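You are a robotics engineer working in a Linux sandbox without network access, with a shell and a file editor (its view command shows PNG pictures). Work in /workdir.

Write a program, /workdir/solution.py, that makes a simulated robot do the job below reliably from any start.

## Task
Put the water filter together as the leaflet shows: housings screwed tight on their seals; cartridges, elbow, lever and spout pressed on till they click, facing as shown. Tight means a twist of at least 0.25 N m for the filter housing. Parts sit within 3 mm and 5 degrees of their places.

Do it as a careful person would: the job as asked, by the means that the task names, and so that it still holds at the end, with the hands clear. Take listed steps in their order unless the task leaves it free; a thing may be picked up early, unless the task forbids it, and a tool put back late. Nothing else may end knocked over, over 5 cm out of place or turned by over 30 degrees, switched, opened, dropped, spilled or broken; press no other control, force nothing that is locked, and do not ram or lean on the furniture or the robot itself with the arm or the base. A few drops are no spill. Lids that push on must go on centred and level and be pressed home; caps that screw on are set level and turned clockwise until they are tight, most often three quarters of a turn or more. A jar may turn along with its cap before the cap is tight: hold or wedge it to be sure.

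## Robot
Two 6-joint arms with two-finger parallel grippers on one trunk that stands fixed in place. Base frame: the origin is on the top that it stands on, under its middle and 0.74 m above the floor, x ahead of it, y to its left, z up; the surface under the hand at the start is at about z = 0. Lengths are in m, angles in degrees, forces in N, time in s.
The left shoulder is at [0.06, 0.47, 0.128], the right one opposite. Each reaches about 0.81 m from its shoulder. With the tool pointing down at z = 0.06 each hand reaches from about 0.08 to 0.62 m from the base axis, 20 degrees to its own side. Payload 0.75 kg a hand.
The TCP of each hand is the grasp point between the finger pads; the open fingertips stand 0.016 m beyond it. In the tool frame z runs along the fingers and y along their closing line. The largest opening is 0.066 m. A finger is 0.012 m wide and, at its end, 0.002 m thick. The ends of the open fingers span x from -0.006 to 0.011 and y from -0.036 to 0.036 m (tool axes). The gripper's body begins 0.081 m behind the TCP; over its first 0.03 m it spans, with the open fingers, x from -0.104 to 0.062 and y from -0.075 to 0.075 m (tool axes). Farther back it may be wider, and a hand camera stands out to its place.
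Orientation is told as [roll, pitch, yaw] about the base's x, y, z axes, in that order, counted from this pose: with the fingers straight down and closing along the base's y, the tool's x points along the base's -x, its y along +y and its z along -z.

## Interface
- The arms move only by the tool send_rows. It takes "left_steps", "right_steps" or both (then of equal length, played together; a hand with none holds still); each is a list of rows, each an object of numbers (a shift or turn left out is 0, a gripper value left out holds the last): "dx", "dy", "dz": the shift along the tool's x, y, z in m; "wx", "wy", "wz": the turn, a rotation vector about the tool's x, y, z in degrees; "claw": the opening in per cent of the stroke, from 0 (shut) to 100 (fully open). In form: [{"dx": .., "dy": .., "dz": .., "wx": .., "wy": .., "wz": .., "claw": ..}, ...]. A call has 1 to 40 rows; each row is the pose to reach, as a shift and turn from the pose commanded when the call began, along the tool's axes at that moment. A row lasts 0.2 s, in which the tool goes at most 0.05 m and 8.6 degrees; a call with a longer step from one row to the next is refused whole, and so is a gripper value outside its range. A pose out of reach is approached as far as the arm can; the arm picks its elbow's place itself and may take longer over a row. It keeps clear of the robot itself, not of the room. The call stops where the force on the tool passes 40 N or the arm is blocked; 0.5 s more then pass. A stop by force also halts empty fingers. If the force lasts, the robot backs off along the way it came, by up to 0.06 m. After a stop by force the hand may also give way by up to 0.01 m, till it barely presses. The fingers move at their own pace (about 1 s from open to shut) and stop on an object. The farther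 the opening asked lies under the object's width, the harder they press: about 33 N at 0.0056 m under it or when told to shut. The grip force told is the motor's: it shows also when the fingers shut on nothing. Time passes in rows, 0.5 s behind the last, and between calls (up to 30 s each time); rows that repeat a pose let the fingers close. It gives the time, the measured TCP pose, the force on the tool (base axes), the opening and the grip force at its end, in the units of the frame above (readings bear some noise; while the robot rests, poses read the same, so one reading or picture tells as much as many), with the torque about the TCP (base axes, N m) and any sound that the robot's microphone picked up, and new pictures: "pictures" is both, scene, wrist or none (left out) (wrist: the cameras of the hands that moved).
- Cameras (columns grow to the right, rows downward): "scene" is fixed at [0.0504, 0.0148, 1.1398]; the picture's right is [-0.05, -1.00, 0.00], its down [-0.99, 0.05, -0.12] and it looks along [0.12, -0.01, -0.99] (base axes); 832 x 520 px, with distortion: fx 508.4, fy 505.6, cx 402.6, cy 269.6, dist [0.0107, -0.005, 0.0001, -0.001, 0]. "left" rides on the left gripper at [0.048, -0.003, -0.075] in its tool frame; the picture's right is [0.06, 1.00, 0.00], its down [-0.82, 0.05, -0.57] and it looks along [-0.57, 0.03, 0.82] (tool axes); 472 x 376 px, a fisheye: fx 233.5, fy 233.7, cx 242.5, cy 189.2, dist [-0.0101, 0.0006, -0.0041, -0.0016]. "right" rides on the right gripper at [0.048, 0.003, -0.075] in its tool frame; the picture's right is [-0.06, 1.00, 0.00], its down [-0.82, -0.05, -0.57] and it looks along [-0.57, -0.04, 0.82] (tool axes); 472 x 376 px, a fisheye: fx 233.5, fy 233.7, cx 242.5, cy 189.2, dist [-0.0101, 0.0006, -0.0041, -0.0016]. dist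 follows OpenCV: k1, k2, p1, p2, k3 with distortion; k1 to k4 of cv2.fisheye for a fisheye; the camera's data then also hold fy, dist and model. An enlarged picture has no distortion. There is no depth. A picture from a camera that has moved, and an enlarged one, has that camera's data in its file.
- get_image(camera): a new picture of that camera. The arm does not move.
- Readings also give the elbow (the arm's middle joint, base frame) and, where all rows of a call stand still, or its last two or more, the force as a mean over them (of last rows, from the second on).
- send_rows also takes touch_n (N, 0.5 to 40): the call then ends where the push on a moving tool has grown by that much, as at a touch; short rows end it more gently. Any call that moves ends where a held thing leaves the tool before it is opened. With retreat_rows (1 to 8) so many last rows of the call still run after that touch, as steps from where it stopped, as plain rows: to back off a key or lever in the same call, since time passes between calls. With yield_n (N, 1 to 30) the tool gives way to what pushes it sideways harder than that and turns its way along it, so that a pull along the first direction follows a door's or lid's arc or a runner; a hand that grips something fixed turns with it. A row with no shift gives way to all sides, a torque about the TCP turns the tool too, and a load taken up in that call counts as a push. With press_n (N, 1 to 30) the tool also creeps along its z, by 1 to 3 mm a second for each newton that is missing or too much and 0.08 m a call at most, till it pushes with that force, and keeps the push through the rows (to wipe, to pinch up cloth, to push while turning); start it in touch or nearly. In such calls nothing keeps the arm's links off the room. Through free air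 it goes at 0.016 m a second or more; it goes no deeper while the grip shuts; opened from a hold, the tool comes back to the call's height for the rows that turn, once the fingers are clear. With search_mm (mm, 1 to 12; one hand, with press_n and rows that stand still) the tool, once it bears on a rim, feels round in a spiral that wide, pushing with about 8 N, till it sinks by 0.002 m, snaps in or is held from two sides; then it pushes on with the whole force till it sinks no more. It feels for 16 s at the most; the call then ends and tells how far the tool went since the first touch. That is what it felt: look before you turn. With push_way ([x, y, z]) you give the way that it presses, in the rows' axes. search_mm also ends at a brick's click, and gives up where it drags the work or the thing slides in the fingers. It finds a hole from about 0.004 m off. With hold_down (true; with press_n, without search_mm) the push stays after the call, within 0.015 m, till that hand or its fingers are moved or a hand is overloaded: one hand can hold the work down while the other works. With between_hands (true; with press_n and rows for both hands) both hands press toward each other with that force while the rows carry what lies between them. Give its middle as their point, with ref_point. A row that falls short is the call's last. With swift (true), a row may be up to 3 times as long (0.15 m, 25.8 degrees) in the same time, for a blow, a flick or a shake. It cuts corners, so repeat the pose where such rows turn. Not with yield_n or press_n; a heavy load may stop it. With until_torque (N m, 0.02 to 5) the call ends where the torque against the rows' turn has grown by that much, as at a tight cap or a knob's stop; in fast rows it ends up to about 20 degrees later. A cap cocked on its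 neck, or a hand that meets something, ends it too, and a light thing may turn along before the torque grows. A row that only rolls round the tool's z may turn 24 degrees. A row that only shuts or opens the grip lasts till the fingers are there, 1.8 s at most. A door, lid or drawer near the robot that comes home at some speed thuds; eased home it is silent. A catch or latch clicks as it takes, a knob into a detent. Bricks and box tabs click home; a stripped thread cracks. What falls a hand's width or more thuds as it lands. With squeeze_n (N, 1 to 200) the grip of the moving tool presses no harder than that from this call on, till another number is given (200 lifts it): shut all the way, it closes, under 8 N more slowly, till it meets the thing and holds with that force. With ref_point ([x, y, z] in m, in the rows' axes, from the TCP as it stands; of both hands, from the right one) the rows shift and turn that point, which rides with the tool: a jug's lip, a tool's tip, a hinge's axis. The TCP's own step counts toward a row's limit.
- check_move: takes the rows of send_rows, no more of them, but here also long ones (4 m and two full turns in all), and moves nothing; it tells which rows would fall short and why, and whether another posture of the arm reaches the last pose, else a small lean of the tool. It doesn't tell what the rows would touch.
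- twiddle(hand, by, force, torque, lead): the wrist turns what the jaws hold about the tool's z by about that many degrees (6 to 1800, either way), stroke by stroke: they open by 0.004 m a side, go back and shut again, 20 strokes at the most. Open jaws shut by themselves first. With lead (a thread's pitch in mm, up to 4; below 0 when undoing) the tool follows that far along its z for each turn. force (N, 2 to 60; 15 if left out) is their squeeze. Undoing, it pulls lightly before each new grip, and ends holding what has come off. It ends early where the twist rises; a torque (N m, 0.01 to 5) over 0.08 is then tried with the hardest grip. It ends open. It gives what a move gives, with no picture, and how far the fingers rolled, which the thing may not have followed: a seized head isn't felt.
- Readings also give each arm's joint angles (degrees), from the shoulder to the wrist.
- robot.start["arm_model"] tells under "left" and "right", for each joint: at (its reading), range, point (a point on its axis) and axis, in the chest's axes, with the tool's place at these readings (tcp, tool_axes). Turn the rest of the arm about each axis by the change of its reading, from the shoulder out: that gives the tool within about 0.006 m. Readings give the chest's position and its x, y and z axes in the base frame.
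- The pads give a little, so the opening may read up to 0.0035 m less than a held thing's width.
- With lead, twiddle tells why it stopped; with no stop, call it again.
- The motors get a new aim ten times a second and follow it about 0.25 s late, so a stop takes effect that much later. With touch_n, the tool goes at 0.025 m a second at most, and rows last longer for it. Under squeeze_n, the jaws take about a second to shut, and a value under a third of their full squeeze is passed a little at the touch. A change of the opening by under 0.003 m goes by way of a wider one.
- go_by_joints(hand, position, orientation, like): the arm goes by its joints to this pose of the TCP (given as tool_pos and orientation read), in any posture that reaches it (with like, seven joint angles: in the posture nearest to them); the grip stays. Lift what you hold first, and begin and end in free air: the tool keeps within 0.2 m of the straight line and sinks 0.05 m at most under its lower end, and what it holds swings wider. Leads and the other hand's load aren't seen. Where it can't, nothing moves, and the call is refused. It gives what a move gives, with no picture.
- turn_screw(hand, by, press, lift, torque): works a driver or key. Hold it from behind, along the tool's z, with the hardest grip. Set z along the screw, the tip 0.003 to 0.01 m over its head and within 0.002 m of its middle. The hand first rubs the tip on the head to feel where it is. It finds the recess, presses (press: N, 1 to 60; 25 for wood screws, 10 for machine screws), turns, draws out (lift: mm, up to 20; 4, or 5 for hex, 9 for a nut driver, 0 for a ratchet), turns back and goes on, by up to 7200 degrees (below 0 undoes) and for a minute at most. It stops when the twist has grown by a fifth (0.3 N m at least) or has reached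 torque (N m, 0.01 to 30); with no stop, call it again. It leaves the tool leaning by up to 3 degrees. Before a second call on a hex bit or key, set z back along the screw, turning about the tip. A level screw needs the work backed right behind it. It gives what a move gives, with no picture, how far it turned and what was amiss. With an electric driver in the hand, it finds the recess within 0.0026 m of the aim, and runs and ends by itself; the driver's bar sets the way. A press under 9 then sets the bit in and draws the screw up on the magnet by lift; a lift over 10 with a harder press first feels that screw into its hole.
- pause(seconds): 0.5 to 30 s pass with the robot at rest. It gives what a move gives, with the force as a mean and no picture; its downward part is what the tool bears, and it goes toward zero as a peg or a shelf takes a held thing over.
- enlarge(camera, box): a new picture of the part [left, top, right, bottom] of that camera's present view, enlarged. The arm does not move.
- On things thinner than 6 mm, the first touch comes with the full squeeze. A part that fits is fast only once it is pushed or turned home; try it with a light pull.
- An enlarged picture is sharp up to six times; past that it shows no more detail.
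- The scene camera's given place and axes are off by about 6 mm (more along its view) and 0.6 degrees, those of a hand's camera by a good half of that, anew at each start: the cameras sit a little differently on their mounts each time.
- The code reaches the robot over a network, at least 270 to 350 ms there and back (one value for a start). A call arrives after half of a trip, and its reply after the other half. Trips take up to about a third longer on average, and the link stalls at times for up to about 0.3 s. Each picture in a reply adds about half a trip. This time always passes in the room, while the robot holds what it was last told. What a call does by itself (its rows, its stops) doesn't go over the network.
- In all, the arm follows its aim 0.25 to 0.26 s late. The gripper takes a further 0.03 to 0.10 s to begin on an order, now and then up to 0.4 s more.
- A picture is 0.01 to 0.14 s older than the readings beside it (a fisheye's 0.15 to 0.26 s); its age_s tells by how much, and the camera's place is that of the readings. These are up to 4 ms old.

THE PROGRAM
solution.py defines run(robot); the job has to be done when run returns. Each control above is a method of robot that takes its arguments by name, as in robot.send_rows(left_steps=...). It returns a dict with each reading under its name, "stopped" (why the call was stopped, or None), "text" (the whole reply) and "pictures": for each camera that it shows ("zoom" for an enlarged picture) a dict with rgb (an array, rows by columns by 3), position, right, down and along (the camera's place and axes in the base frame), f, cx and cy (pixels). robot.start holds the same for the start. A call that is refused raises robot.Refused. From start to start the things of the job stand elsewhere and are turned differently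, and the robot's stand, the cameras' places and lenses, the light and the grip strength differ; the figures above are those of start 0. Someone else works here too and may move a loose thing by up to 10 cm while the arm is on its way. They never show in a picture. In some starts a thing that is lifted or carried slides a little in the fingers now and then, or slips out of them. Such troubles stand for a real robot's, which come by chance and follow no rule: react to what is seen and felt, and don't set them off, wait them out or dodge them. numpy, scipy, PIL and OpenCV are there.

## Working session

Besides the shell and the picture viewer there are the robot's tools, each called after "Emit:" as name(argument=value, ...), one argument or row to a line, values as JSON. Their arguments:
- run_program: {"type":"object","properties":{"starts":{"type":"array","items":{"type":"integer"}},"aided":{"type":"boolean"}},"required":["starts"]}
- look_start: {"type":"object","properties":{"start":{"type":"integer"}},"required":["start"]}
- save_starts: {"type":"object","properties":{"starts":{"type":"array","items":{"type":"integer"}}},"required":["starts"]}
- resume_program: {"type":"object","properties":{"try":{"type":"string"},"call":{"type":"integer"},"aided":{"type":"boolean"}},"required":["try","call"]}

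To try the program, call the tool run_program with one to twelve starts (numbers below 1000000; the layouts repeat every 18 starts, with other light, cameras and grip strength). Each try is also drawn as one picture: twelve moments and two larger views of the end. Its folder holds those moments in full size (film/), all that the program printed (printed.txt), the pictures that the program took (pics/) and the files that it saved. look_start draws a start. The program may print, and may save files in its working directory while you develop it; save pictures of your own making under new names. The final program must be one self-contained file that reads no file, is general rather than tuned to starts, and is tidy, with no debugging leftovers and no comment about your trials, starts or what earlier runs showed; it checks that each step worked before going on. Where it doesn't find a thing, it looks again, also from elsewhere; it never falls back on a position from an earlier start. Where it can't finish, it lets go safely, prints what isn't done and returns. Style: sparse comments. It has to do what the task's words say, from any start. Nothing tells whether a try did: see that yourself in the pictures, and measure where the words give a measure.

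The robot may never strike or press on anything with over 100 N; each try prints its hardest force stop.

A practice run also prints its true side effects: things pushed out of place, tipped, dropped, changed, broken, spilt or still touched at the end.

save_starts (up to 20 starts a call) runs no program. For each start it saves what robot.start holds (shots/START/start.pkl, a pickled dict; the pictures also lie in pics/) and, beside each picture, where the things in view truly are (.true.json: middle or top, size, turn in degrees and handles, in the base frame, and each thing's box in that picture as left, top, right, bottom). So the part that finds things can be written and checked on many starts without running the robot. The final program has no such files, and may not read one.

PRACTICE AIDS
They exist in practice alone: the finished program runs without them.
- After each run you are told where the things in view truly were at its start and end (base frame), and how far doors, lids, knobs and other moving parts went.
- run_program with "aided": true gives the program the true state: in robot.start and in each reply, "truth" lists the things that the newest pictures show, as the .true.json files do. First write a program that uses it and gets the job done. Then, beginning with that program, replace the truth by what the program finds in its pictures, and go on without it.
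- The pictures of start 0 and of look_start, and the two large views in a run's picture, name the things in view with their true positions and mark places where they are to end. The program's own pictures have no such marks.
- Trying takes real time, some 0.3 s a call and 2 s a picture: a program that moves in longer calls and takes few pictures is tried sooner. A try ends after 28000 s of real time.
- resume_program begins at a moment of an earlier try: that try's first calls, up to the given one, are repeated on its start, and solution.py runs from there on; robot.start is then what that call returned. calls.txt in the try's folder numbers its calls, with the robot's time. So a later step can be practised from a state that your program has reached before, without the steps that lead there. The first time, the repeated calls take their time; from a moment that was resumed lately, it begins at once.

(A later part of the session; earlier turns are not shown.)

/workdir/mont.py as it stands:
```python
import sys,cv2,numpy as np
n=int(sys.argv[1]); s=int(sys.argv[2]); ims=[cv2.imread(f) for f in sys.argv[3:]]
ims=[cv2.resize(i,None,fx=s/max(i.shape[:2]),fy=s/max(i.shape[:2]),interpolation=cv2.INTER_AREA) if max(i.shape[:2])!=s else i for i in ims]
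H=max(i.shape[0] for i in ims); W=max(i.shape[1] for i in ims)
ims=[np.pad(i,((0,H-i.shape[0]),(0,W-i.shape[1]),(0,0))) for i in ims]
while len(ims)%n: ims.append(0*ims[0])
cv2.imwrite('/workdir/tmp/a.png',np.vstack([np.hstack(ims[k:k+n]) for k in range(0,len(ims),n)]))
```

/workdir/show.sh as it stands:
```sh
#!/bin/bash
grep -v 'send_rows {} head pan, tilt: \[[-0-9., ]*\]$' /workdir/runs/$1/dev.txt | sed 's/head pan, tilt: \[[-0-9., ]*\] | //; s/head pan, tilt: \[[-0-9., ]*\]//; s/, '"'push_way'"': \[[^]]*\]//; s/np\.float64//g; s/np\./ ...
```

```bash
cd /workdir; for s in 22 25 30; do ./show.sh 018_start$s | grep -v ' cal ' | cut -c1-170; done
```

```text
[5 11s]   sweep [ 0.3 -0. ] 88 6.012 2 [0.6  0.58]
[5 11s]   rank base [] []
[5 11s]   rank base ['0.83/0.97','0.52/0.88','0.72/0.71','0.51/0.29','0.51/0.28'] (False,'est-true [-17.2,17.3,5.3] yaw -93.9/-92 tilt 0.0/0')
[28 84s]   sweep [0.32 0.23] 132 1.0 2 [0.7  0.66]
[32 91s]   sweep [ 0.35 -0.4 ] 129 1.0 4 [0.7  0.66]
[36 98s]   sweep [0.51 0.5 ] 93 0.83 6 [0.7  0.67]
[40 107s]   sweep [ 0.13 -0.14] 69 0.659 8 [0.7  0.67]
[44 117s]   sweep [0.17 0.6 ] 32 0.364 10 [0.7  0.67]
[48 125s]   sweep [ 0.63 -0.38] 14 0.209 12 [0.7  0.67]
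[52 134s]   sweep [0.63 0.12] 20 0.194 14 [0.7  0.67]
[55 139s]   sweep [0.03 0.31] 5 0.078 16 [0.7  0.67]
[55 139s]   review base 0.81
[55 139s]   rank leaflet [] []
[55 139s]   rank leaflet ['0.75/0.95','0.64/0.83','0.57/0.22','0.58/0.01','0.60/-0.01'] (False,'est-true [8.3,-12.0,-1.0] yaw -90.6/-90 tilt 0.0/0')
[55 139s]   rank tray [] []
[55 139s]   rank tray ['0.81/0.81','0.78/0.79','0.73/0.68','0.70/0.67','0.70/0.06'] (False,'est-true [-0.7,-6.2,-5.0] yaw 86.1/-93 tilt 0.0/0')
[55 139s]   rank tray ['0.73/0.68','0.70/0.67','0.69/0.38','0.71/0.04','0.70/0.00'] (False,'est-true [10.1,-7.9,-5.0] yaw 86.7/-92 tilt 0.0/0')
[55 139s]   rank housing [] []
[55 139s]   rank housing ['0.89/0.94','0.86/0.89','0.57/0.85','0.34/-0.10','0.29/-0.10'] (False,'est-true [0.2,-11.2,-2.0] yaw -0.1/-104 tilt 1.1/0')
[55 139s]   rank housing ['0.86/0.89','0.34/-0.10','0.25/-0.11','0.32/-0.12','0.29/-0.15'] (False,'est-true [2.5,-7.2,-0.2] yaw 1.5/57 tilt 0.2/0')
[55 139s]   rank carbon [] []
[55 139s]   rank carbon ['0.47/0.82','0.64/0.80','0.46/0.63','0.52/0.33','0.55/0.26'] (False,'est-true [-113.6,494.7,-0.9] yaw 6.6/107 tilt 2.8/0')
[55 139s]   rank seal [] []
[55 139s]   rank seal ['0.84/0.92','0.77/0.90','0.76/0.42','0.32/0.35','0.62/0.19'] (False,'est-true [10.0,-10.5,-6.4] yaw 0.1/88 tilt 0.8/0')
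[55 139s]   rank seal ['0.76/0.91','0.77/0.89','0.62/0.87','0.32/0.76','0.25/-0.17'] (False,'est-true [7.9,-7.2,-0.1] yaw -3.0/88 tilt 1.0/0')
[55 139s]   rank lever [] []
[55 139s]   rank lever ['0.85/0.41','0.57/0.32','0.57/0.27','0.54/0.12','0.50/0.12'] (False,'est-true [0.3,-3.8,-0.5] yaw 161.6/163 tilt 0.0/0')
[55 139s]   rank lever ['0.82/0.38','0.54/0.27','0.54/0.26','0.51/0.22','0.50/0.20'] (False,'est-true [-3.0,-7.1,-0.5] yaw -11.9/163 tilt 180.0/0')
[55 139s]   rank lever ['0.81/0.41','0.58/0.33','0.61/0.16','0.61/0.08','0.62/0.08'] (False,'est-true [0.3,-7.1,-0.5] yaw 161.6/163 tilt 0.0/0')
[55 139s]   rank sediment [] []
[55 139s]   rank sediment ['0.79/0.95','0.47/0.47','0.57/0.37','0.41/0.24','0.43/0.18'] (False,'est-true [8.8,-10.8,0.8] yaw -0.1/107 tilt 0.2/0')
[55 139s]   rank spout ['0.80/0.69','0.80/0.33','0.80/0.26','0.80/0.19','0.80/0.12'] (False,'est-true [-0.8,-10.5,-2.8] yaw -91.9/-93 tilt 3.7/2')
[65 182s]   rank spout ['1.00/0.77'] (True,'est-true [0.9,-11.0,-1.1] yaw -94.2/-93 tilt 2.0/2')
[65 182s]   rank spout ['0.73/0.80','0.81/0.80','0.71/0.80','0.74/0.78','0.66/0.63'] (True,'est-true [1.5,-8.6,-1.7] yaw -93.9/-93 tilt 2.0/2')
[65 182s]   inspect spout True est-true [1.5,-8.6,-1.7] yaw -93.9/-93 tilt 2.0/2
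[65 182s]   rank elbow [] []
[65 182s]   rank elbow ['0.80/0.91','0.51/0.75','0.58/0.70','0.56/0.64','0.51/0.55'] (True,'est-true [7.4,-11.0,-1.7] yaw -177.2/-176 tilt 91.3/97')
[75 213s]   rank elbow ['1.00/0.92'] (True,'est-true [9.2,-10.3,2.0] yaw -176.7/-176 tilt 96.6/97')
[75 213s]   rank elbow ['0.92/0.92','0.57/0.53','0.67/0.53','0.60/0.52','0.64/0.35'] (True,'est-true [9.2,-10.0,1.5] yaw -176.7/-176 tilt 96.6/97')
[75 213s]   inspect elbow True est-true [9.2,-10.3,2.0] yaw -176.7/-176 tilt 96.6/97
[79 223s]   sweep [ 0.54 -0.25] 16 0.136 18 [0.7  0.67]
[82 228s]   sweep [ 0.28 -0.12] 10 0.076 20 [0.7  0.67]
[86 237s]   sweep [0.5  0.31] 1 0.03 22 [0.7  0.67]
[86 237s]   review base 0.96
[86 237s]   review leaflet 0.97
[86 237s]   review tray 0.57
[86 237s]   review tray 0.78
[86 237s]   review housing 0.97
[86 237s]   review housing 0.87
[86 237s]   review carbon None
[86 237s]   review seal None
[86 237s]   review seal None
[86 237s]   review sediment 0.96
[86 237s]   review spout 0.71
[86 237s]   review elbow None
[86 237s]   rank lever [] []
[86 237s]   rank lever ['0.36/0.27','0.38/0.19','0.32/0.18','0.36/0.11','0.32/-0.14'] (True,'est-true [28.0,159.3,7.0] yaw 62.2/163 tilt 0.0/0')
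[86 237s]   rank lever ['0.35/0.18','0.35/0.15','0.39/0.10','0.35/-0.14','0.33/-0.14'] (True,'est-true [53.2,146.8,4.6] yaw -161.1/163 tilt 180.0/0')
[86 237s]   rank lever ['0.85/0.63','0.62/0.54','0.51/0.49','0.52/0.14','0.71/-0.03'] (False,'est-true [1.6,-7.5,-1.1] yaw 161.9/163 tilt 0.8/0')
[98 270s]   rank lever ['1.00/0.48'] (True,'est-true [1.6,-7.5,-0.2] yaw 161.9/163 tilt 0.8/0')
[98 270s]   rank lever ['0.95/0.46','0.74/0.33','0.81/0.32','0.63/0.20','0.69/0.19'] (True,'est-true [-0.1,-2.9,-0.4] yaw 161.6/163 tilt 0.0/0')
[98 270s]   inspect lever False est-true [1.6,-7.5,-1.1] yaw 161.9/163 tilt 0.8/0
[98 270s]   rank lever [] []
[98 270s]   rank lever ['0.36/0.27','0.38/0.19','0.32/0.18','0.36/0.11','0.32/-0.14'] (True,'est-true [28.0,159.3,7.0] yaw 62.2/163 tilt 0.0/0')
[98 270s]   rank lever ['0.35/0.18','0.35/0.15','0.39/0.10','0.35/-0.14','0.33/-0.14'] (True,'est-true [53.2,146.8,4.6] yaw -161.1/163 tilt 180.0/0')
[98 270s]   rank lever ['0.85/0.48','0.62/0.39','0.51/0.34','0.52/-0.01','0.71/-0.18'] (False,'est-true [1.6,-7.5,-1.1] yaw 161.9/163 tilt 0.8/0')
[101 281s]   sweep [ 0.34 -0.46] 77 0.021 24 [0.7  0.67]
[105 288s]   sweep [0.53 0.51] 106 0.017 26 [0.7  0.67]
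[109 296s]   sweep [ 0.2 -0.2] 1 0.013 28 [0.7  0.67]
[113 304s]   sweep [0.32 0.19] 36 0.012 30 [0.7  0.67]
[116 310s]   sweep [0.16 0.61] 27 0.009 32 [0.7  0.67]
[116 310s]   review base 0.82
[116 310s]   review leaflet 0.95
[116 310s]   review tray 0.75
[116 310s]   review tray 0.72
[116 310s]   review housing 0.91
[116 310s]   review housing 0.65
[116 310s]   review carbon 0.1
[116 310s]   review seal 0.96
[116 310s]   review seal 0.95
[116 310s]   review sediment 0.96
[116 310s]   review spout 0.58
[116 310s]   review elbow 0.89
[116 310s]   rank carbon [] []
[116 310s]   rank carbon ['0.48/0.57','0.53/0.52','0.58/0.40','0.38/0.15','0.34/-0.01'] (False,'est-true [-54.9,476.6,-0.5] yaw 6.7/107 tilt 0.4/0')
[116 310s]   rank carbon ['0.60/0.29','0.58/0.28','0.44/0.23','0.43/0.23','0.42/0.20'] (False,'est-true [11.5,-50.0,-31.4] yaw -172.2/107 tilt 90.0/0')
[116 310s]   rank carbon ['0.45/0.47','0.39/0.38','0.47/0.27','0.40/0.19','0.42/0.15'] (False,'est-true [9.0,-5.3,1.2] yaw -5.7/107 tilt 0.1/0')
[125 331s]   rank carbon ['1.00/0.41'] (True,'est-true [-53.4,473.7,-1.3] yaw 8.6/107 tilt 7.4/0')
[125 331s]   rank carbon ['0.28/0.51','0.38/0.46','0.64/0.43','0.42/0.38','0.24/0.03'] (True,'est-true [-59.3,475.0,-1.3] yaw 10.0/107 tilt 23.4/0')
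[125 331s]   inspect carbon False est-true [-54.9,476.6,-0.5] yaw 6.7/107 tilt 0.4/0
[125 331s]   rank carbon [] []
[125 331s]   rank carbon ['0.53/0.52','0.48/0.42','0.58/0.40','0.38/0.15','0.34/-0.01'] (False,'est-true [9.7,-30.9,-2.1] yaw 2.3/107 tilt 3.9/0')
[125 331s]   rank carbon ['0.60/0.29','0.58/0.28','0.44/0.23','0.43/0.23','0.42/0.20'] (False,'est-true [11.5,-50.0,-31.4] yaw -172.2/107 tilt 90.0/0')
[125 331s]   rank carbon ['0.45/0.47','0.39/0.38','0.47/0.27','0.40/0.19','0.42/0.15'] (False,'est-true [9.0,-5.3,1.2] yaw -5.7/107 tilt 0.1/0')
[125 331s]   rank lever [] []
[125 331s]   rank lever ['0.93/0.41','0.56/0.29','0.57/0.29','0.53/0.28','0.54/0.14'] (False,'est-true [0.1,-6.7,-2.0] yaw 161.6/163 tilt 0.0/0')
[125 331s]   rank lever ['0.87/0.38','0.67/0.33','0.52/0.30','0.53/0.29','0.54/0.27'] (False,'est-true [-3.2,-6.7,-2.1] yaw -11.9/163 tilt 180.0/0')
[125 331s]   rank lever ['0.84/0.38','0.54/0.33','0.50/0.26','0.49/0.24','0.64/0.07'] (False,'est-true [0.1,-6.7,-2.0] yaw 161.6/163 tilt 0.0/0')
[128 348s]   sweep [0.04 0.2 ] 23 0.008 34 [0.7  0.67]
[132 358s]   sweep [ 0.06 -0.17] 32 0.006 36 [0.7  0.67]
[135 364s]   sweep [ 0.6  -0.52] 12 0.004 38 [0.7  0.67]
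[138 368s]   sweep [ 0.56 -0.25] 13 0.003 40 [0.7  0.67]
[141 372s]   sweep [ 0.4 -0. ] 4 0.002 42 [0.7  0.67]
[144 376s]   sweep [ 0.28 -0.46] 53 0.001 44 [0.7  0.67]
[148 385s]   sweep [0.53 0.51] 105 0.001 46 [0.7  0.67]
[151 390s]   sweep [0.15 0.6 ] 27 0.0 48 [0.71 0.67]
[151 390s]   review base 0.95
[151 390s]   review leaflet 0.94
[151 390s]   review tray 0.71
[151 390s]   review tray 0.86
[151 390s]   review housing 0.99
[151 390s]   review housing 0.8
[151 390s]   review seal 0.92
[151 390s]   review seal 0.92
[151 390s]   review sediment 0.94
[151 390s]   review spout 0.71
[151 390s]   review elbow 0.94
[151 390s]   rank carbon [] []
[151 390s]   rank carbon ['0.39/0.65','0.38/0.47','0.38/0.42','0.38/0.09','0.38/-0.11'] (False,'est-true [-35.3,450.5,-1.1] yaw -2.8/107 tilt 4.6/0')
[151 390s]   rank carbon ['0.43/0.16','0.44/0.14','0.49/0.03','0.49/0.03','0.40/0.02'] (True,'est-true [-1.2,330.7,-22.4] yaw 178.8/107 tilt 90.0/0')
[151 390s]   rank carbon ['0.48/0.62','0.47/0.62','0.37/0.32','0.51/0.22','0.38/0.12'] (False,'est-true [0.3,-3.1,-2.0] yaw 3.1/107 tilt 0.2/0')
[160 415s]   rank carbon ['1.00/0.31'] (True,'est-true [-40.8,447.9,-1.6] yaw -2.0/107 tilt 23.7/0')
[160 415s]   rank carbon ['0.38/0.38','0.26/0.28','0.48/0.27','0.28/0.11'] (True,'est-true [-35.4,445.5,-3.9] yaw 3.2/107 tilt 20.4/0')
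[160 415s]   inspect carbon False est-true [-35.3,450.5,-1.1] yaw -2.8/107 tilt 4.6/0
[160 415s]   rank carbon [] []
[160 415s]   rank carbon ['0.39/0.50','0.38/0.47','0.38/0.42','0.38/0.09','0.38/-0.11'] (False,'est-true [-35.3,450.5,-1.1] yaw -2.8/107 tilt 4.6/0')
[160 415s]   rank carbon ['0.43/0.16','0.44/0.14','0.49/0.03','0.49/0.03','0.40/0.02'] (True,'est-true [-1.2,330.7,-22.4] yaw 178.8/107 tilt 90.0/0')
[160 415s]   rank carbon ['0.48/0.62','0.47/0.47','0.37/0.32','0.51/0.22','0.38/0.12'] (False,'est-true [0.3,-3.1,-2.0] yaw 3.1/107 tilt 0.2/0')
[164 432s] send_rows {} left hand out of reach,approached as far as the arm can: row 14 (row 14: the arm would meet the robot's body; short by 0.009 m and 0.0 degrees)
[169 439s]   rank carbon ['1.00/0.29'] (True,'est-true [2.1,-8.5,0.6] yaw -1.1/107 tilt 9.0/0')
[169 439s]   rank carbon ['0.69/0.33','0.54/0.33','0.70/0.32','0.55/0.30','0.92/0.29'] (True,'est-true [-20.1,-28.4,-31.4] yaw 125.2/107 tilt 90.0/0')
[169 439s]   inspect carbon False est-true [0.3,-3.1,-2.0] yaw 3.1/107 tilt 0.2/0
[169 439s]   rank carbon [] []
[169 439s]   rank carbon ['0.39/0.50','0.38/0.47','0.38/0.42','0.38/0.09','0.38/-0.11'] (False,'est-true [-35.3,450.5,-1.1] yaw -2.8/107 tilt 4.6/0')
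[169 439s]   rank carbon ['0.43/0.16','0.44/0.14','0.49/0.03','0.49/0.03','0.40/0.02'] (True,'est-true [-1.2,330.7,-22.4] yaw 178.8/107 tilt 90.0/0')
[169 439s]   rank carbon ['0.48/0.47','0.47/0.47','0.37/0.32','0.51/0.22','0.38/0.12'] (False,'est-true [0.3,-3.1,-2.0] yaw 3.1/107 tilt 0.2/0')
[169 439s]   rank lever [] []
[169 439s]   rank lever ['0.91/0.34','0.59/0.22','0.55/0.13','0.66/0.10','0.65/0.08'] (False,'est-true [-2.2,-9.2,-0.2] yaw 161.6/163 tilt 0.0/0')
[169 439s]   rank lever ['0.90/0.31','0.56/0.20','0.54/0.17','0.52/0.15','0.58/0.14'] (False,'est-true [-2.2,-9.2,-0.3] yaw -11.9/163 tilt 180.0/0')
[169 439s]   rank lever ['0.88/0.32','0.53/0.14','0.69/0.10','0.59/0.04','0.74/0.03'] (False,'est-true [-2.2,-9.2,-0.2] yaw 161.6/163 tilt 0.0/0')
[173 465s]   sweep [ 0.26 -0.2 ] 1 0.0 50 [0.71 0.67]
[177 474s]   sweep [0.13 0.2 ] 37 0.0 52 [0.71 0.67]
[181 483s]   sweep [ 0.52 -0.29] 1 0.0 54 [0.71 0.67]
[184 486s]   sweep [ 0.52 -0.29] 1 0.0 56 [0.71 0.67]
[187 490s]   sweep [ 0.59 -0.53] 12 0.0 58 [0.71 0.67]
[191 498s]   sweep [0.57 0.22] 5 0.0 60 [0.71 0.67]
[195 508s]   sweep [ 0.42 -0.05] 6 0.0 62 [0.71 0.67]
[198 512s]   sweep [ 0.03 -0.29] 8 0.0 64 [0.71 0.67]
[198 512s]   review base 0.94
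[198 512s]   review leaflet 0.9
[198 512s]   review tray 0.88
[198 512s]   review tray 0.75
[198 512s]   review housing 0.93
[198 512s]   review housing 0.84
[198 512s]   review seal 0.96
[198 512s]   review seal 0.96
[198 512s]   review sediment 0.96
[198 512s]   review spout 0.67
[198 512s]   review elbow 0.87
[198 512s]   rank carbon [] []
[198 512s]   rank carbon ['0.44/0.21','0.37/0.17','0.45/0.15','0.36/0.10','0.39/0.07'] (False,'est-true [13.0,-62.0,0.0] yaw 0.0/107 tilt 0.0/0')
[198 512s]   rank carbon ['0.66/0.39','0.71/0.22','0.52/-0.05','0.53/-0.06','0.52/-0.06'] (False,'est-true [16.5,-60.1,-31.4] yaw -172.2/107 tilt 90.0/0')
[198 512s]   rank carbon ['0.35/0.56','0.46/0.27','0.54/0.13','0.36/0.02','0.38/-0.06'] (False,'est-true [-81.0,-446.3,0.6] yaw 3.3/107 tilt 3.1/0')
[207 535s]   rank carbon ['1.00/0.29'] (True,'est-true [-81.4,-447.9,1.8] yaw 3.7/107 tilt 6.8/0')
[207 535s]   rank carbon ['0.40/0.40','0.41/0.32','0.32/0.24'] (True,'est-true [-84.7,-449.2,-7.0] yaw -20.8/107 tilt 14.3/0')
[207 535s]   inspect carbon False est-true [-81.0,-446.3,0.6] yaw 3.3/107 tilt 3.1/0
[207 535s]   rank carbon [] []
[207 535s]   rank carbon ['0.44/0.21','0.37/0.17','0.45/0.15','0.36/0.10','0.39/0.07'] (False,'est-true [13.0,-62.0,0.0] yaw 0.0/107 tilt 0.0/0')
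[207 535s]   rank carbon ['0.66/0.39','0.71/0.22','0.52/-0.05','0.53/-0.06','0.52/-0.06'] (False,'est-true [16.5,-60.1,-31.4] yaw -172.2/107 tilt 90.0/0')
[207 535s]   rank carbon ['0.35/0.41','0.46/0.27','0.54/0.13','0.36/0.02','0.38/-0.06'] (False,'est-true [-81.0,-446.3,0.6] yaw 3.3/107 tilt 3.1/0')
[207 535s]   rank lever [] []
[207 535s]   rank lever ['0.51/0.76','0.46/0.11','0.52/-0.01','0.47/-0.06','0.46/-0.10'] (False,'est-true [429.3,62.3,-6.8] yaw -18.1/163 tilt 89.3/0')
[217 566s]   rank lever ['1.00/0.00'] (True,'est-true [429.3,62.3,-7.3] yaw -18.1/163 tilt 89.3/0')
[217 566s]   rank lever [] []
[217 566s]   inspect lever False est-true [429.3,62.3,-6.8] yaw -18.1/163 tilt 89.3/0
[217 566s]   rank lever [] []
[217 566s]   rank lever ['0.51/0.61','0.46/-0.04','0.47/-0.06','0.46/-0.10','0.47/-0.10'] (False,'est-true [429.3,62.3,-6.8] yaw -18.1/163 tilt 89.3/0')
[217 566s]   rank lever ['0.47/0.17','0.44/0.09','0.45/0.02','0.44/-0.09','0.45/-0.11'] (False,'est-true [425.4,63.5,-3.9] yaw 78.9/163 tilt 177.4/0')
[217 566s]   rank lever ['0.77/0.35','0.77/0.20','0.51/0.13','0.65/0.11','0.53/0.08'] (False,'est-true [-1.3,-5.2,-0.6] yaw 161.6/163 tilt 0.0/0')
[226 590s]   rank lever ['1.00/0.00'] (True,'est-true [429.3,62.3,-7.3] yaw -18.1/163 tilt 89.3/0')
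[226 590s]   rank lever [] []
[226 590s]   inspect lever False est-true [429.3,62.3,-6.8] yaw -18.1/163 tilt 89.3/0
[226 590s]   rank lever [] []
[226 590s]   rank lever ['0.51/0.46','0.47/-0.06','0.46/-0.10','0.47/-0.10','0.46/-0.19'] (False,'est-true [429.3,62.3,-6.8] yaw -18.1/163 tilt 89.3/0')
[226 590s]   rank lever ['0.44/0.09','0.45/0.02','0.47/0.02','0.44/-0.09','0.45/-0.11'] (False,'est-true [270.8,54.6,-4.5] yaw -49.2/163 tilt 180.0/0')
[226 590s]   rank lever ['0.77/0.35','0.77/0.20','0.51/0.13','0.65/0.11','0.53/0.08'] (False,'est-true [-1.3,-5.2,-0.6] yaw 161.6/163 tilt 0.0/0')
[227 604s] STOCK base 11 leaf 16 tray 8 tray 14 hous 13 hous 8 seal 13 rail - seal 13 sedi 17 spou 10 elbo 17
[227 604s] END cpu 131.717736868
[5 11s]   sweep [ 0.3 -0. ] 88 6.012 2 [0.6  0.58]
[5 11s]   rank base [] []
[5 11s]   rank base ['0.69/0.92','0.65/0.69','0.50/0.35','0.49/0.34','0.53/0.31'] (False,'est-true [5.3,-21.9,5.2] yaw 114.3/114 tilt 0.0/0')
[29 89s]   sweep [0.32 0.23] 136 1.0 2 [0.68 0.58]
[33 96s]   sweep [ 0.35 -0.4 ] 129 1.0 4 [0.68 0.58]
[37 103s]   sweep [0.51 0.47] 72 0.662 6 [0.69 0.58]
[41 111s]   sweep [ 0.1  -0.16] 45 0.441 8 [0.69 0.58]
[45 122s]   sweep [0.57 0.01] 13 0.19 10 [0.69 0.58]
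[49 130s]   sweep [ 0.62 -0.38] 7 0.122 12 [0.69 0.58]
[50 134s]   sweep [0.22 0.54] 8 0.116 12 [0.69 0.58]
[53 137s]   sweep [0.64 0.25] 4 0.07 14 [0.69 0.58]
[53 137s]   review base 0.94
[53 137s]   rank leaflet [] []
[53 137s]   rank leaflet ['0.75/0.83','0.59/0.78','0.58/0.76','0.64/0.74','0.62/0.45'] (False,'est-true [3.5,-2.1,-0.9] yaw -90.6/-90 tilt 0.0/0')
[53 137s]   rank tray [] []
[53 137s]   rank tray ['0.80/0.81','0.77/0.80','0.84/0.75','0.71/0.13','0.69/0.06'] (False,'est-true [1.0,2.4,-5.0] yaw 0.1/-90 tilt 0.0/0')
[53 137s]   rank tray ['0.84/0.75','0.66/0.33','0.67/0.28','0.67/0.19','0.72/0.00'] (False,'est-true [1.9,-0.1,-5.0] yaw 5.9/-84 tilt 0.0/0')
[53 137s]   rank housing [] []
[53 137s]   rank housing ['0.70/0.77','0.82/0.72','0.35/-0.04','0.34/-0.06','0.39/-0.06'] (False,'est-true [4.6,4.7,-1.4] yaw 0.0/-118 tilt 0.9/0')
[53 137s]   rank housing ['0.82/0.74','0.35/-0.04','0.39/-0.06','0.34/-0.07','0.43/-0.10'] (False,'est-true [0.0,2.6,-0.6] yaw 1.3/-133 tilt 0.9/0')
[53 137s]   rank housing ['0.60/0.13','0.61/0.10','0.62/0.09','0.68/0.08','0.60/0.07'] (True,'est-true [-82.3,42.7,-2.2] yaw -169.4/-118 tilt 90.0/0')
[53 137s]   rank housing ['0.64/0.68','0.51/0.64','0.31/0.64','0.29/0.19','0.31/-0.09'] (False,'est-true [2.8,1.3,-0.8] yaw 0.7/-133 tilt 0.9/0')
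[63 167s]   rank housing ['1.00/0.93'] (True,'est-true [1.8,2.6,0.2] yaw 0.5/-118 tilt 0.2/0')
[63 167s]   rank housing ['0.94/0.93','0.55/0.32','0.59/0.26','0.69/0.23','0.67/0.21'] (True,'est-true [1.6,1.9,0.1] yaw 0.1/-118 tilt 0.2/0')
[63 167s]   inspect housing True est-true [1.8,2.6,0.2] yaw 0.5/-118 tilt 0.2/0
[72 183s]   rank housing ['1.00/0.78'] (True,'est-true [0.7,2.1,0.0] yaw 3.4/-133 tilt 0.2/0')
[72 183s]   rank housing ['0.90/0.78','0.47/0.28','0.63/0.20','0.54/0.18','0.42/0.12'] (True,'est-true [0.8,2.1,-0.0] yaw 2.1/-133 tilt 0.2/0')
[72 183s]   inspect housing True est-true [0.8,2.1,-0.0] yaw 2.1/-133 tilt 0.2/0
[72 183s]   rank carbon [] []
[72 183s]   rank carbon ['0.89/0.96','0.53/0.83','0.50/0.48','0.35/0.09','0.37/0.07'] (False,'est-true [1.4,0.2,-1.8] yaw 3.9/-98 tilt 0.6/0')
[72 183s]   rank seal [] []
[72 183s]   rank seal ['0.84/0.90','0.84/0.86','0.11/-0.06','0.13/-0.10','0.10/-0.11'] (False,'est-true [3.4,-1.7,-6.5] yaw -0.4/96 tilt 0.3/0')
[72 183s]   rank seal ['0.84/0.86','0.11/-0.11','0.10/-0.12','0.09/-0.15','0.13/-0.17'] (False,'est-true [1.9,-0.3,-0.5] yaw -5.6/96 tilt 1.0/0')
[72 183s]   rank lever [] []
[72 183s]   rank lever ['0.90/0.87','0.80/0.87','0.78/0.85','0.73/0.80','0.87/0.75'] (False,'est-true [2.5,-1.1,-1.5] yaw 128.9/129 tilt 0.3/0')
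[72 183s]   rank sediment [] []
[72 183s]   rank sediment ['0.64/0.83','0.38/0.48','0.49/0.40','0.52/0.38','0.37/0.30'] (False,'est-true [1.9,1.0,0.2] yaw -2.2/-16 tilt 1.8/0')
[72 183s]   rank spout ['0.80/0.61','0.80/0.40','0.80/0.33','0.80/0.28','0.80/0.22'] (False,'est-true [-0.8,1.1,-1.6] yaw -89.6/-90 tilt 2.4/2')
[81 206s]   rank spout ['1.00/0.30'] (True,'est-true [-1.5,-2.5,0.0] yaw -89.7/-90 tilt 4.2/2')
[81 206s]   rank spout ['0.75/0.75','0.71/0.75','0.63/0.47','0.75/0.30','0.75/0.29'] (True,'est-true [1.4,3.8,-1.1] yaw -90.4/-90 tilt 2.4/2')
[81 206s]   inspect spout True est-true [1.4,3.8,-1.1] yaw -90.4/-90 tilt 2.4/2
[81 206s]   rank elbow [] []
[81 206s]   rank elbow ['0.72/0.80','0.58/0.77','0.62/0.77','0.79/0.66','0.60/0.54'] (False,'est-true [2.3,-2.6,-1.0] yaw -83.3/-81 tilt 91.2/90')
[82 220s] STOCK base 2 leaf 4 tray 3 tray 2 hous 3 hous 2 carb 1 seal 3 rail - seal 2 leve 3 sedi 2 spou 4 elbo 3
[82 220s] END cpu 33.367799499
[5 11s]   sweep [ 0.3 -0. ] 88 6.012 2 [0.6  0.58]
[5 11s]   rank base [] []
[5 11s]   rank base ['0.82/0.97','0.70/0.70','0.49/0.34','0.49/0.17','0.48/0.17'] (False,'est-true [4.6,16.6,5.3] yaw -93.9/-96 tilt 0.0/0')
[27 85s]   sweep [0.32 0.23] 134 1.0 2 [0.74 0.58]
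[31 92s]   sweep [ 0.35 -0.4 ] 129 1.0 4 [0.74 0.58]
[35 100s]   sweep [0.53 0.46] 79 0.696 6 [0.74 0.58]
[39 108s]   sweep [ 0.11 -0.14] 51 0.503 8 [0.74 0.58]
[42 113s]   sweep [ 0.63 -0.38] 13 0.199 10 [0.74 0.58]
[46 122s]   sweep [0.03 0.28] 9 0.135 12 [0.74 0.58]
[49 127s]   sweep [0.63 0.11] 11 0.123 14 [0.74 0.58]
[52 131s]   sweep [0.22 0.54] 8 0.117 16 [0.74 0.58]
[52 131s]   review base 0.92
[52 131s]   rank leaflet [] []
[52 131s]   rank leaflet ['0.61/0.71','0.53/0.69','0.56/0.01','0.61/-0.03','0.62/-0.05'] (False,'est-true [3.5,-7.4,-1.0] yaw -90.7/-91 tilt 0.0/0')
[52 131s]   rank tray [] []
[52 131s]   rank tray ['0.88/0.80','0.85/0.79','0.69/0.74','0.83/0.73','0.74/0.70'] (False,'est-true [-3.4,-4.7,-5.0] yaw -0.7/-90 tilt 0.0/0')
[52 131s]   rank tray ['0.83/0.73','0.74/0.70','0.67/0.22','0.69/0.19','0.66/-0.02'] (False,'est-true [7.1,0.1,-5.1] yaw 2.5/-87 tilt 0.0/0')
[52 131s]   rank housing [] []
[52 131s]   rank housing ['0.80/0.84','0.49/0.74','0.46/0.74','0.44/0.74','0.40/-0.11'] (False,'est-true [1.9,-4.1,-2.6] yaw 1.2/-168 tilt 1.3/0')
[52 131s]   rank housing ['0.46/0.77','0.49/0.77','0.40/-0.11','0.37/-0.12','0.35/-0.12'] (False,'est-true [6.8,-11.8,-1.5] yaw 1.3/13 tilt 0.6/0')
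[62 160s]   rank housing ['1.00/0.90'] (True,'est-true [1.9,-5.1,-1.5] yaw 2.3/13 tilt 0.5/0')
[62 160s]   rank housing ['0.94/0.90','0.51/0.29','0.47/0.27','0.65/0.24','0.53/0.18'] (True,'est-true [1.2,-3.9,-1.6] yaw 1.0/13 tilt 0.5/0')
[62 160s]   inspect housing True est-true [1.9,-5.1,-1.5] yaw 2.3/13 tilt 0.5/0
[62 160s]   rank carbon [] []
[62 160s]   rank carbon ['0.89/0.91','0.49/0.39','0.34/0.13','0.37/-0.01','0.42/-0.04'] (False,'est-true [4.9,-4.9,-1.9] yaw 1.2/94 tilt 1.1/0')
[62 160s]   rank seal [] []
[62 160s]   rank seal ['0.81/0.90','0.84/0.86','0.68/0.83','0.87/0.24','0.24/-0.17'] (False,'est-true [6.8,-2.2,-6.7] yaw 0.7/93 tilt 0.6/0')
[62 160s]   rank seal ['0.87/0.90','0.84/0.88','0.68/-0.04','0.11/-0.10','0.24/-0.17'] (False,'est-true [4.4,-1.0,-1.2] yaw -0.4/93 tilt 0.7/0')
[62 160s]   rank lever [] []
[62 160s]   rank lever ['0.86/0.50','0.56/0.28','0.70/0.26','0.66/0.23','0.55/0.20'] (False,'est-true [-1.9,-5.4,-0.5] yaw 111.9/108 tilt 0.0/0')
[62 160s]   rank lever ['0.85/0.49','0.64/0.32','0.54/0.24','0.57/0.23','0.54/0.19'] (False,'est-true [-1.9,-2.1,-0.5] yaw -74.1/108 tilt 180.0/0')
[62 160s]   rank lever ['0.81/0.48','0.73/0.31','0.71/0.30','0.72/0.26','0.78/0.25'] (False,'est-true [-1.9,-5.4,-0.5] yaw 111.9/108 tilt 0.0/0')
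[62 160s]   rank sediment [] []
[62 160s]   rank sediment ['0.74/0.91','0.52/0.78','0.38/0.07','0.46/-0.10','0.43/-0.11'] (False,'est-true [8.6,-5.1,-1.3] yaw 1.9/-136 tilt 1.9/0')
[62 160s]   rank spout ['0.80/0.62','0.80/0.30','0.80/0.26','0.80/0.25','0.80/0.24'] (False,'est-true [-3.0,-5.4,-3.6] yaw -90.7/-90 tilt 1.5/2')
[71 190s]   rank spout ['1.00/0.79'] (True,'est-true [-1.3,-3.4,-2.4] yaw -90.5/-90 tilt 2.0/2')
[71 190s]   rank spout ['0.79/0.76','0.65/0.76','0.68/0.76','0.66/0.46','0.65/0.45'] (True,'est-true [-0.9,-2.0,-3.1] yaw -90.3/-90 tilt 1.6/2')
[71 190s]   inspect spout True est-true [-1.3,-3.4,-2.4] yaw -90.5/-90 tilt 2.0/2
[71 190s]   rank elbow [] []
[71 190s]   rank elbow ['0.90/0.94','0.57/0.85','0.67/0.63','0.55/0.42','0.58/0.39'] (False,'est-true [4.9,-7.5,-1.8] yaw -81.8/-80 tilt 88.6/90')
[74 202s]   sweep [ 0.48 -0.19] 7 0.094 18 [0.74 0.58]
[78 211s]   sweep [0.48 0.18] 4 0.028 20 [0.74 0.58]
[82 217s]   sweep [ 0.46 -0.4 ] 1 0.024 22 [0.74 0.58]
[82 217s]   review base 0.89
[82 217s]   review leaflet 0.89
[82 217s]   review tray 0.78
[82 217s]   review tray 0.71
[82 217s]   review housing 0.93
[82 217s]   review housing 0.88
[82 217s]   review carbon 0.87
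[82 217s]   review seal 0.97
[82 217s]   review seal None
[82 217s]   review sediment 1.0
[82 217s]   review spout 0.67
[82 217s]   review elbow 0.85
[82 217s]   rank lever [] []
[82 217s]   rank lever ['0.42/0.33','0.36/0.20','0.34/0.08','0.40/-0.12','0.36/-0.13'] (False,'est-true [126.4,243.7,-4.5] yaw 24.9/108 tilt 0.0/0')
[82 217s]   rank lever ['0.32/-0.04','0.43/-0.11','0.37/-0.13','0.35/-0.14','0.34/-0.14'] (False,'est-true [136.4,213.6,-4.5] yaw 12.4/108 tilt 180.0/0')
[82 217s]   rank lever ['0.83/0.52','0.62/0.26','0.62/0.20','0.56/0.15','0.56/0.00'] (False,'est-true [-1.4,-4.5,-0.9] yaw 111.9/108 tilt 0.0/0')
[86 229s]   sweep [0.55 0.46] 72 0.02 24 [0.74 0.58]
[90 237s]   sweep [ 0.11 -0.14] 51 0.015 26 [0.74 0.58]
[93 241s]   sweep [ 0.46 -0.4 ] 1 0.013 28 [0.74 0.58]
[96 246s]   sweep [ 0.46 -0.2 ] 1 0.012 30 [0.74 0.58]
[100 256s]   sweep [0.16 0.29] 48 0.011 32 [0.74 0.58]
[100 256s]   review base 0.9
[100 256s]   review leaflet 0.88
[100 256s]   review tray 0.83
[100 256s]   review tray 0.72
[100 256s]   review housing 0.89
[100 256s]   review housing 0.88
[100 256s]   review carbon None
[100 256s]   review seal 0.82
[100 256s]   review seal 0.81
[100 256s]   review sediment 0.86
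[100 256s]   review spout 0.79
[100 256s]   review elbow 0.78
[100 256s]   rank lever [] []
[100 256s]   rank lever ['0.74/0.29','0.63/0.23','0.62/0.16','0.58/0.14','0.60/0.12'] (False,'est-true [-2.1,-3.5,-1.5] yaw 99.5/108 tilt 0.0/0')
[100 256s]   rank lever ['0.77/0.32','0.55/0.20','0.66/0.14','0.60/0.14','0.53/0.11'] (False,'est-true [-2.1,-3.5,-1.5] yaw -74.1/108 tilt 180.0/0')
[100 256s]   rank lever ['0.84/0.35','0.63/0.27','0.68/0.21','0.68/0.20','0.57/0.12'] (False,'est-true [-2.1,-3.5,-1.5] yaw 111.9/108 tilt 0.0/0')
[104 271s]   sweep [ 0.5  -0.48] 2 0.011 34 [0.74 0.58]
[108 279s]   sweep [0.58 0.13] 1 0.007 36 [0.74 0.58]
[112 288s]   sweep [ 0.46 -0.2 ] 1 0.007 38 [0.74 0.58]
[115 292s]   sweep [ 0.25 -0.47] 36 0.006 40 [0.74 0.58]
[119 302s]   sweep [0.24 0.54] 10 0.004 42 [0.74 0.58]
[123 312s]   sweep [ 0.46 -0.2 ] 1 0.004 44 [0.74 0.58]
[127 321s]   sweep [0.58 0.13] 1 0.004 46 [0.74 0.58]
[131 329s]   sweep [ 0.46 -0.2 ] 1 0.002 48 [0.74 0.58]
[131 329s]   review base 0.89
[131 329s]   review leaflet 0.86
[131 329s]   review tray 0.77
[131 329s]   review tray 0.61
[131 329s]   review housing 0.92
[131 329s]   review housing 0.89
[131 329s]   review carbon 0.92
[131 329s]   review seal 0.67
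[131 329s]   review seal 0.69
[131 329s]   review sediment 0.94
[131 329s]   review spout 0.52
[131 329s]   review elbow 0.73
[131 329s]   rank lever [] []
[131 329s]   rank lever ['0.85/0.46','0.61/0.35','0.63/0.25','0.65/0.23','0.65/0.21'] (False,'est-true [-2.1,-5.6,-0.8] yaw 111.9/108 tilt 0.0/0')
[131 329s]   rank lever ['0.84/0.43','0.71/0.35','0.65/0.25','0.53/0.22','0.62/0.20'] (False,'est-true [-2.1,-5.5,-0.8] yaw -74.1/108 tilt 180.0/0')
[131 329s]   rank lever ['0.84/0.46','0.51/0.36','0.67/0.25','0.65/0.24','0.49/0.19'] (False,'est-true [-2.1,-5.6,-0.8] yaw 111.9/108 tilt 0.0/0')
[135 348s]   sweep [0.58 0.13] 1 0.002 50 [0.74 0.58]
[139 356s]   sweep [ 0.46 -0.2 ] 1 0.001 52 [0.74 0.58]
[143 366s]   sweep [0.58 0.13] 1 0.001 54 [0.74 0.58]
[147 377s]   sweep [ 0.42 -0.09] 2 0.001 56 [0.74 0.58]
[150 381s]   sweep [ 0.61 -0.4 ] 4 0.001 58 [0.74 0.58]
[154 391s]   sweep [0.58 0.13] 1 0.001 60 [0.74 0.58]
[157 395s]   sweep [0.56 0.46] 66 0.001 62 [0.74 0.58]
[161 404s]   sweep [ 0.1  -0.16] 49 0.0 64 [0.74 0.58]
[161 404s]   review base 0.92
[161 404s]   review leaflet 0.86
[161 404s]   review tray 0.65
[161 404s]   review tray 0.85
[161 404s]   review housing 0.9
[161 404s]   review housing 0.93
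[161 404s]   review carbon 0.93
[161 404s]   review seal 0.5
[161 404s]   review seal 0.64
[161 404s]   review sediment 0.95
[161 404s]   review spout 0.7
[161 404s]   review elbow 0.81
[161 404s]   rank seal [] []
[161 404s]   rank seal [] []
[161 404s]   rank seal [] []
[161 404s]   rank seal ['0.39/0.31','0.10/-0.13','0.02/-0.15','0.05/-0.15','0.11/-0.19'] (False,'est-true [5.3,0.5,-0.9] yaw -5.5/93 tilt 1.0/0')
[161 404s]   rank lever [] []
[161 404s]   rank lever ['0.75/0.35','0.67/0.34','0.63/0.22','0.59/0.19','0.59/0.17'] (False,'est-true [-2.9,-3.5,-1.1] yaw 111.9/108 tilt 0.0/0')
[161 404s]   rank lever ['0.84/0.39','0.56/0.25','0.70/0.25','0.60/0.19','0.54/0.15'] (False,'est-true [-2.9,-3.5,-1.1] yaw -74.1/108 tilt 180.0/0')
[161 404s]   rank lever ['0.78/0.39','0.71/0.26','0.78/0.22','0.67/0.21','0.70/0.17'] (False,'est-true [-6.4,-1.2,-1.1] yaw 111.9/108 tilt 0.0/0')
[162 420s] STOCK base 3 leaf 7 tray 3 tray 6 hous 3 hous 3 carb 11 rail - seal 5 sedi 8 spou 1 elbo 12
[162 420s] END cpu 74.881860557
```

```bash
cd /workdir && ls runs/018_start22/ | grep -E "^(p01(6[0-9])|p009[0-8]).*zoom" ; python mont.py 3 400 runs/018_start22/p016[2-9]_zoom.png runs/018_start22/p009[0-8]_zoom.png
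```

```text
p0090_zoom.png
p0094_zoom.png
p0098_zoom.png
p0160_zoom.png
p0163_zoom.png
p0166_zoom.png
p0169_zoom.png
```

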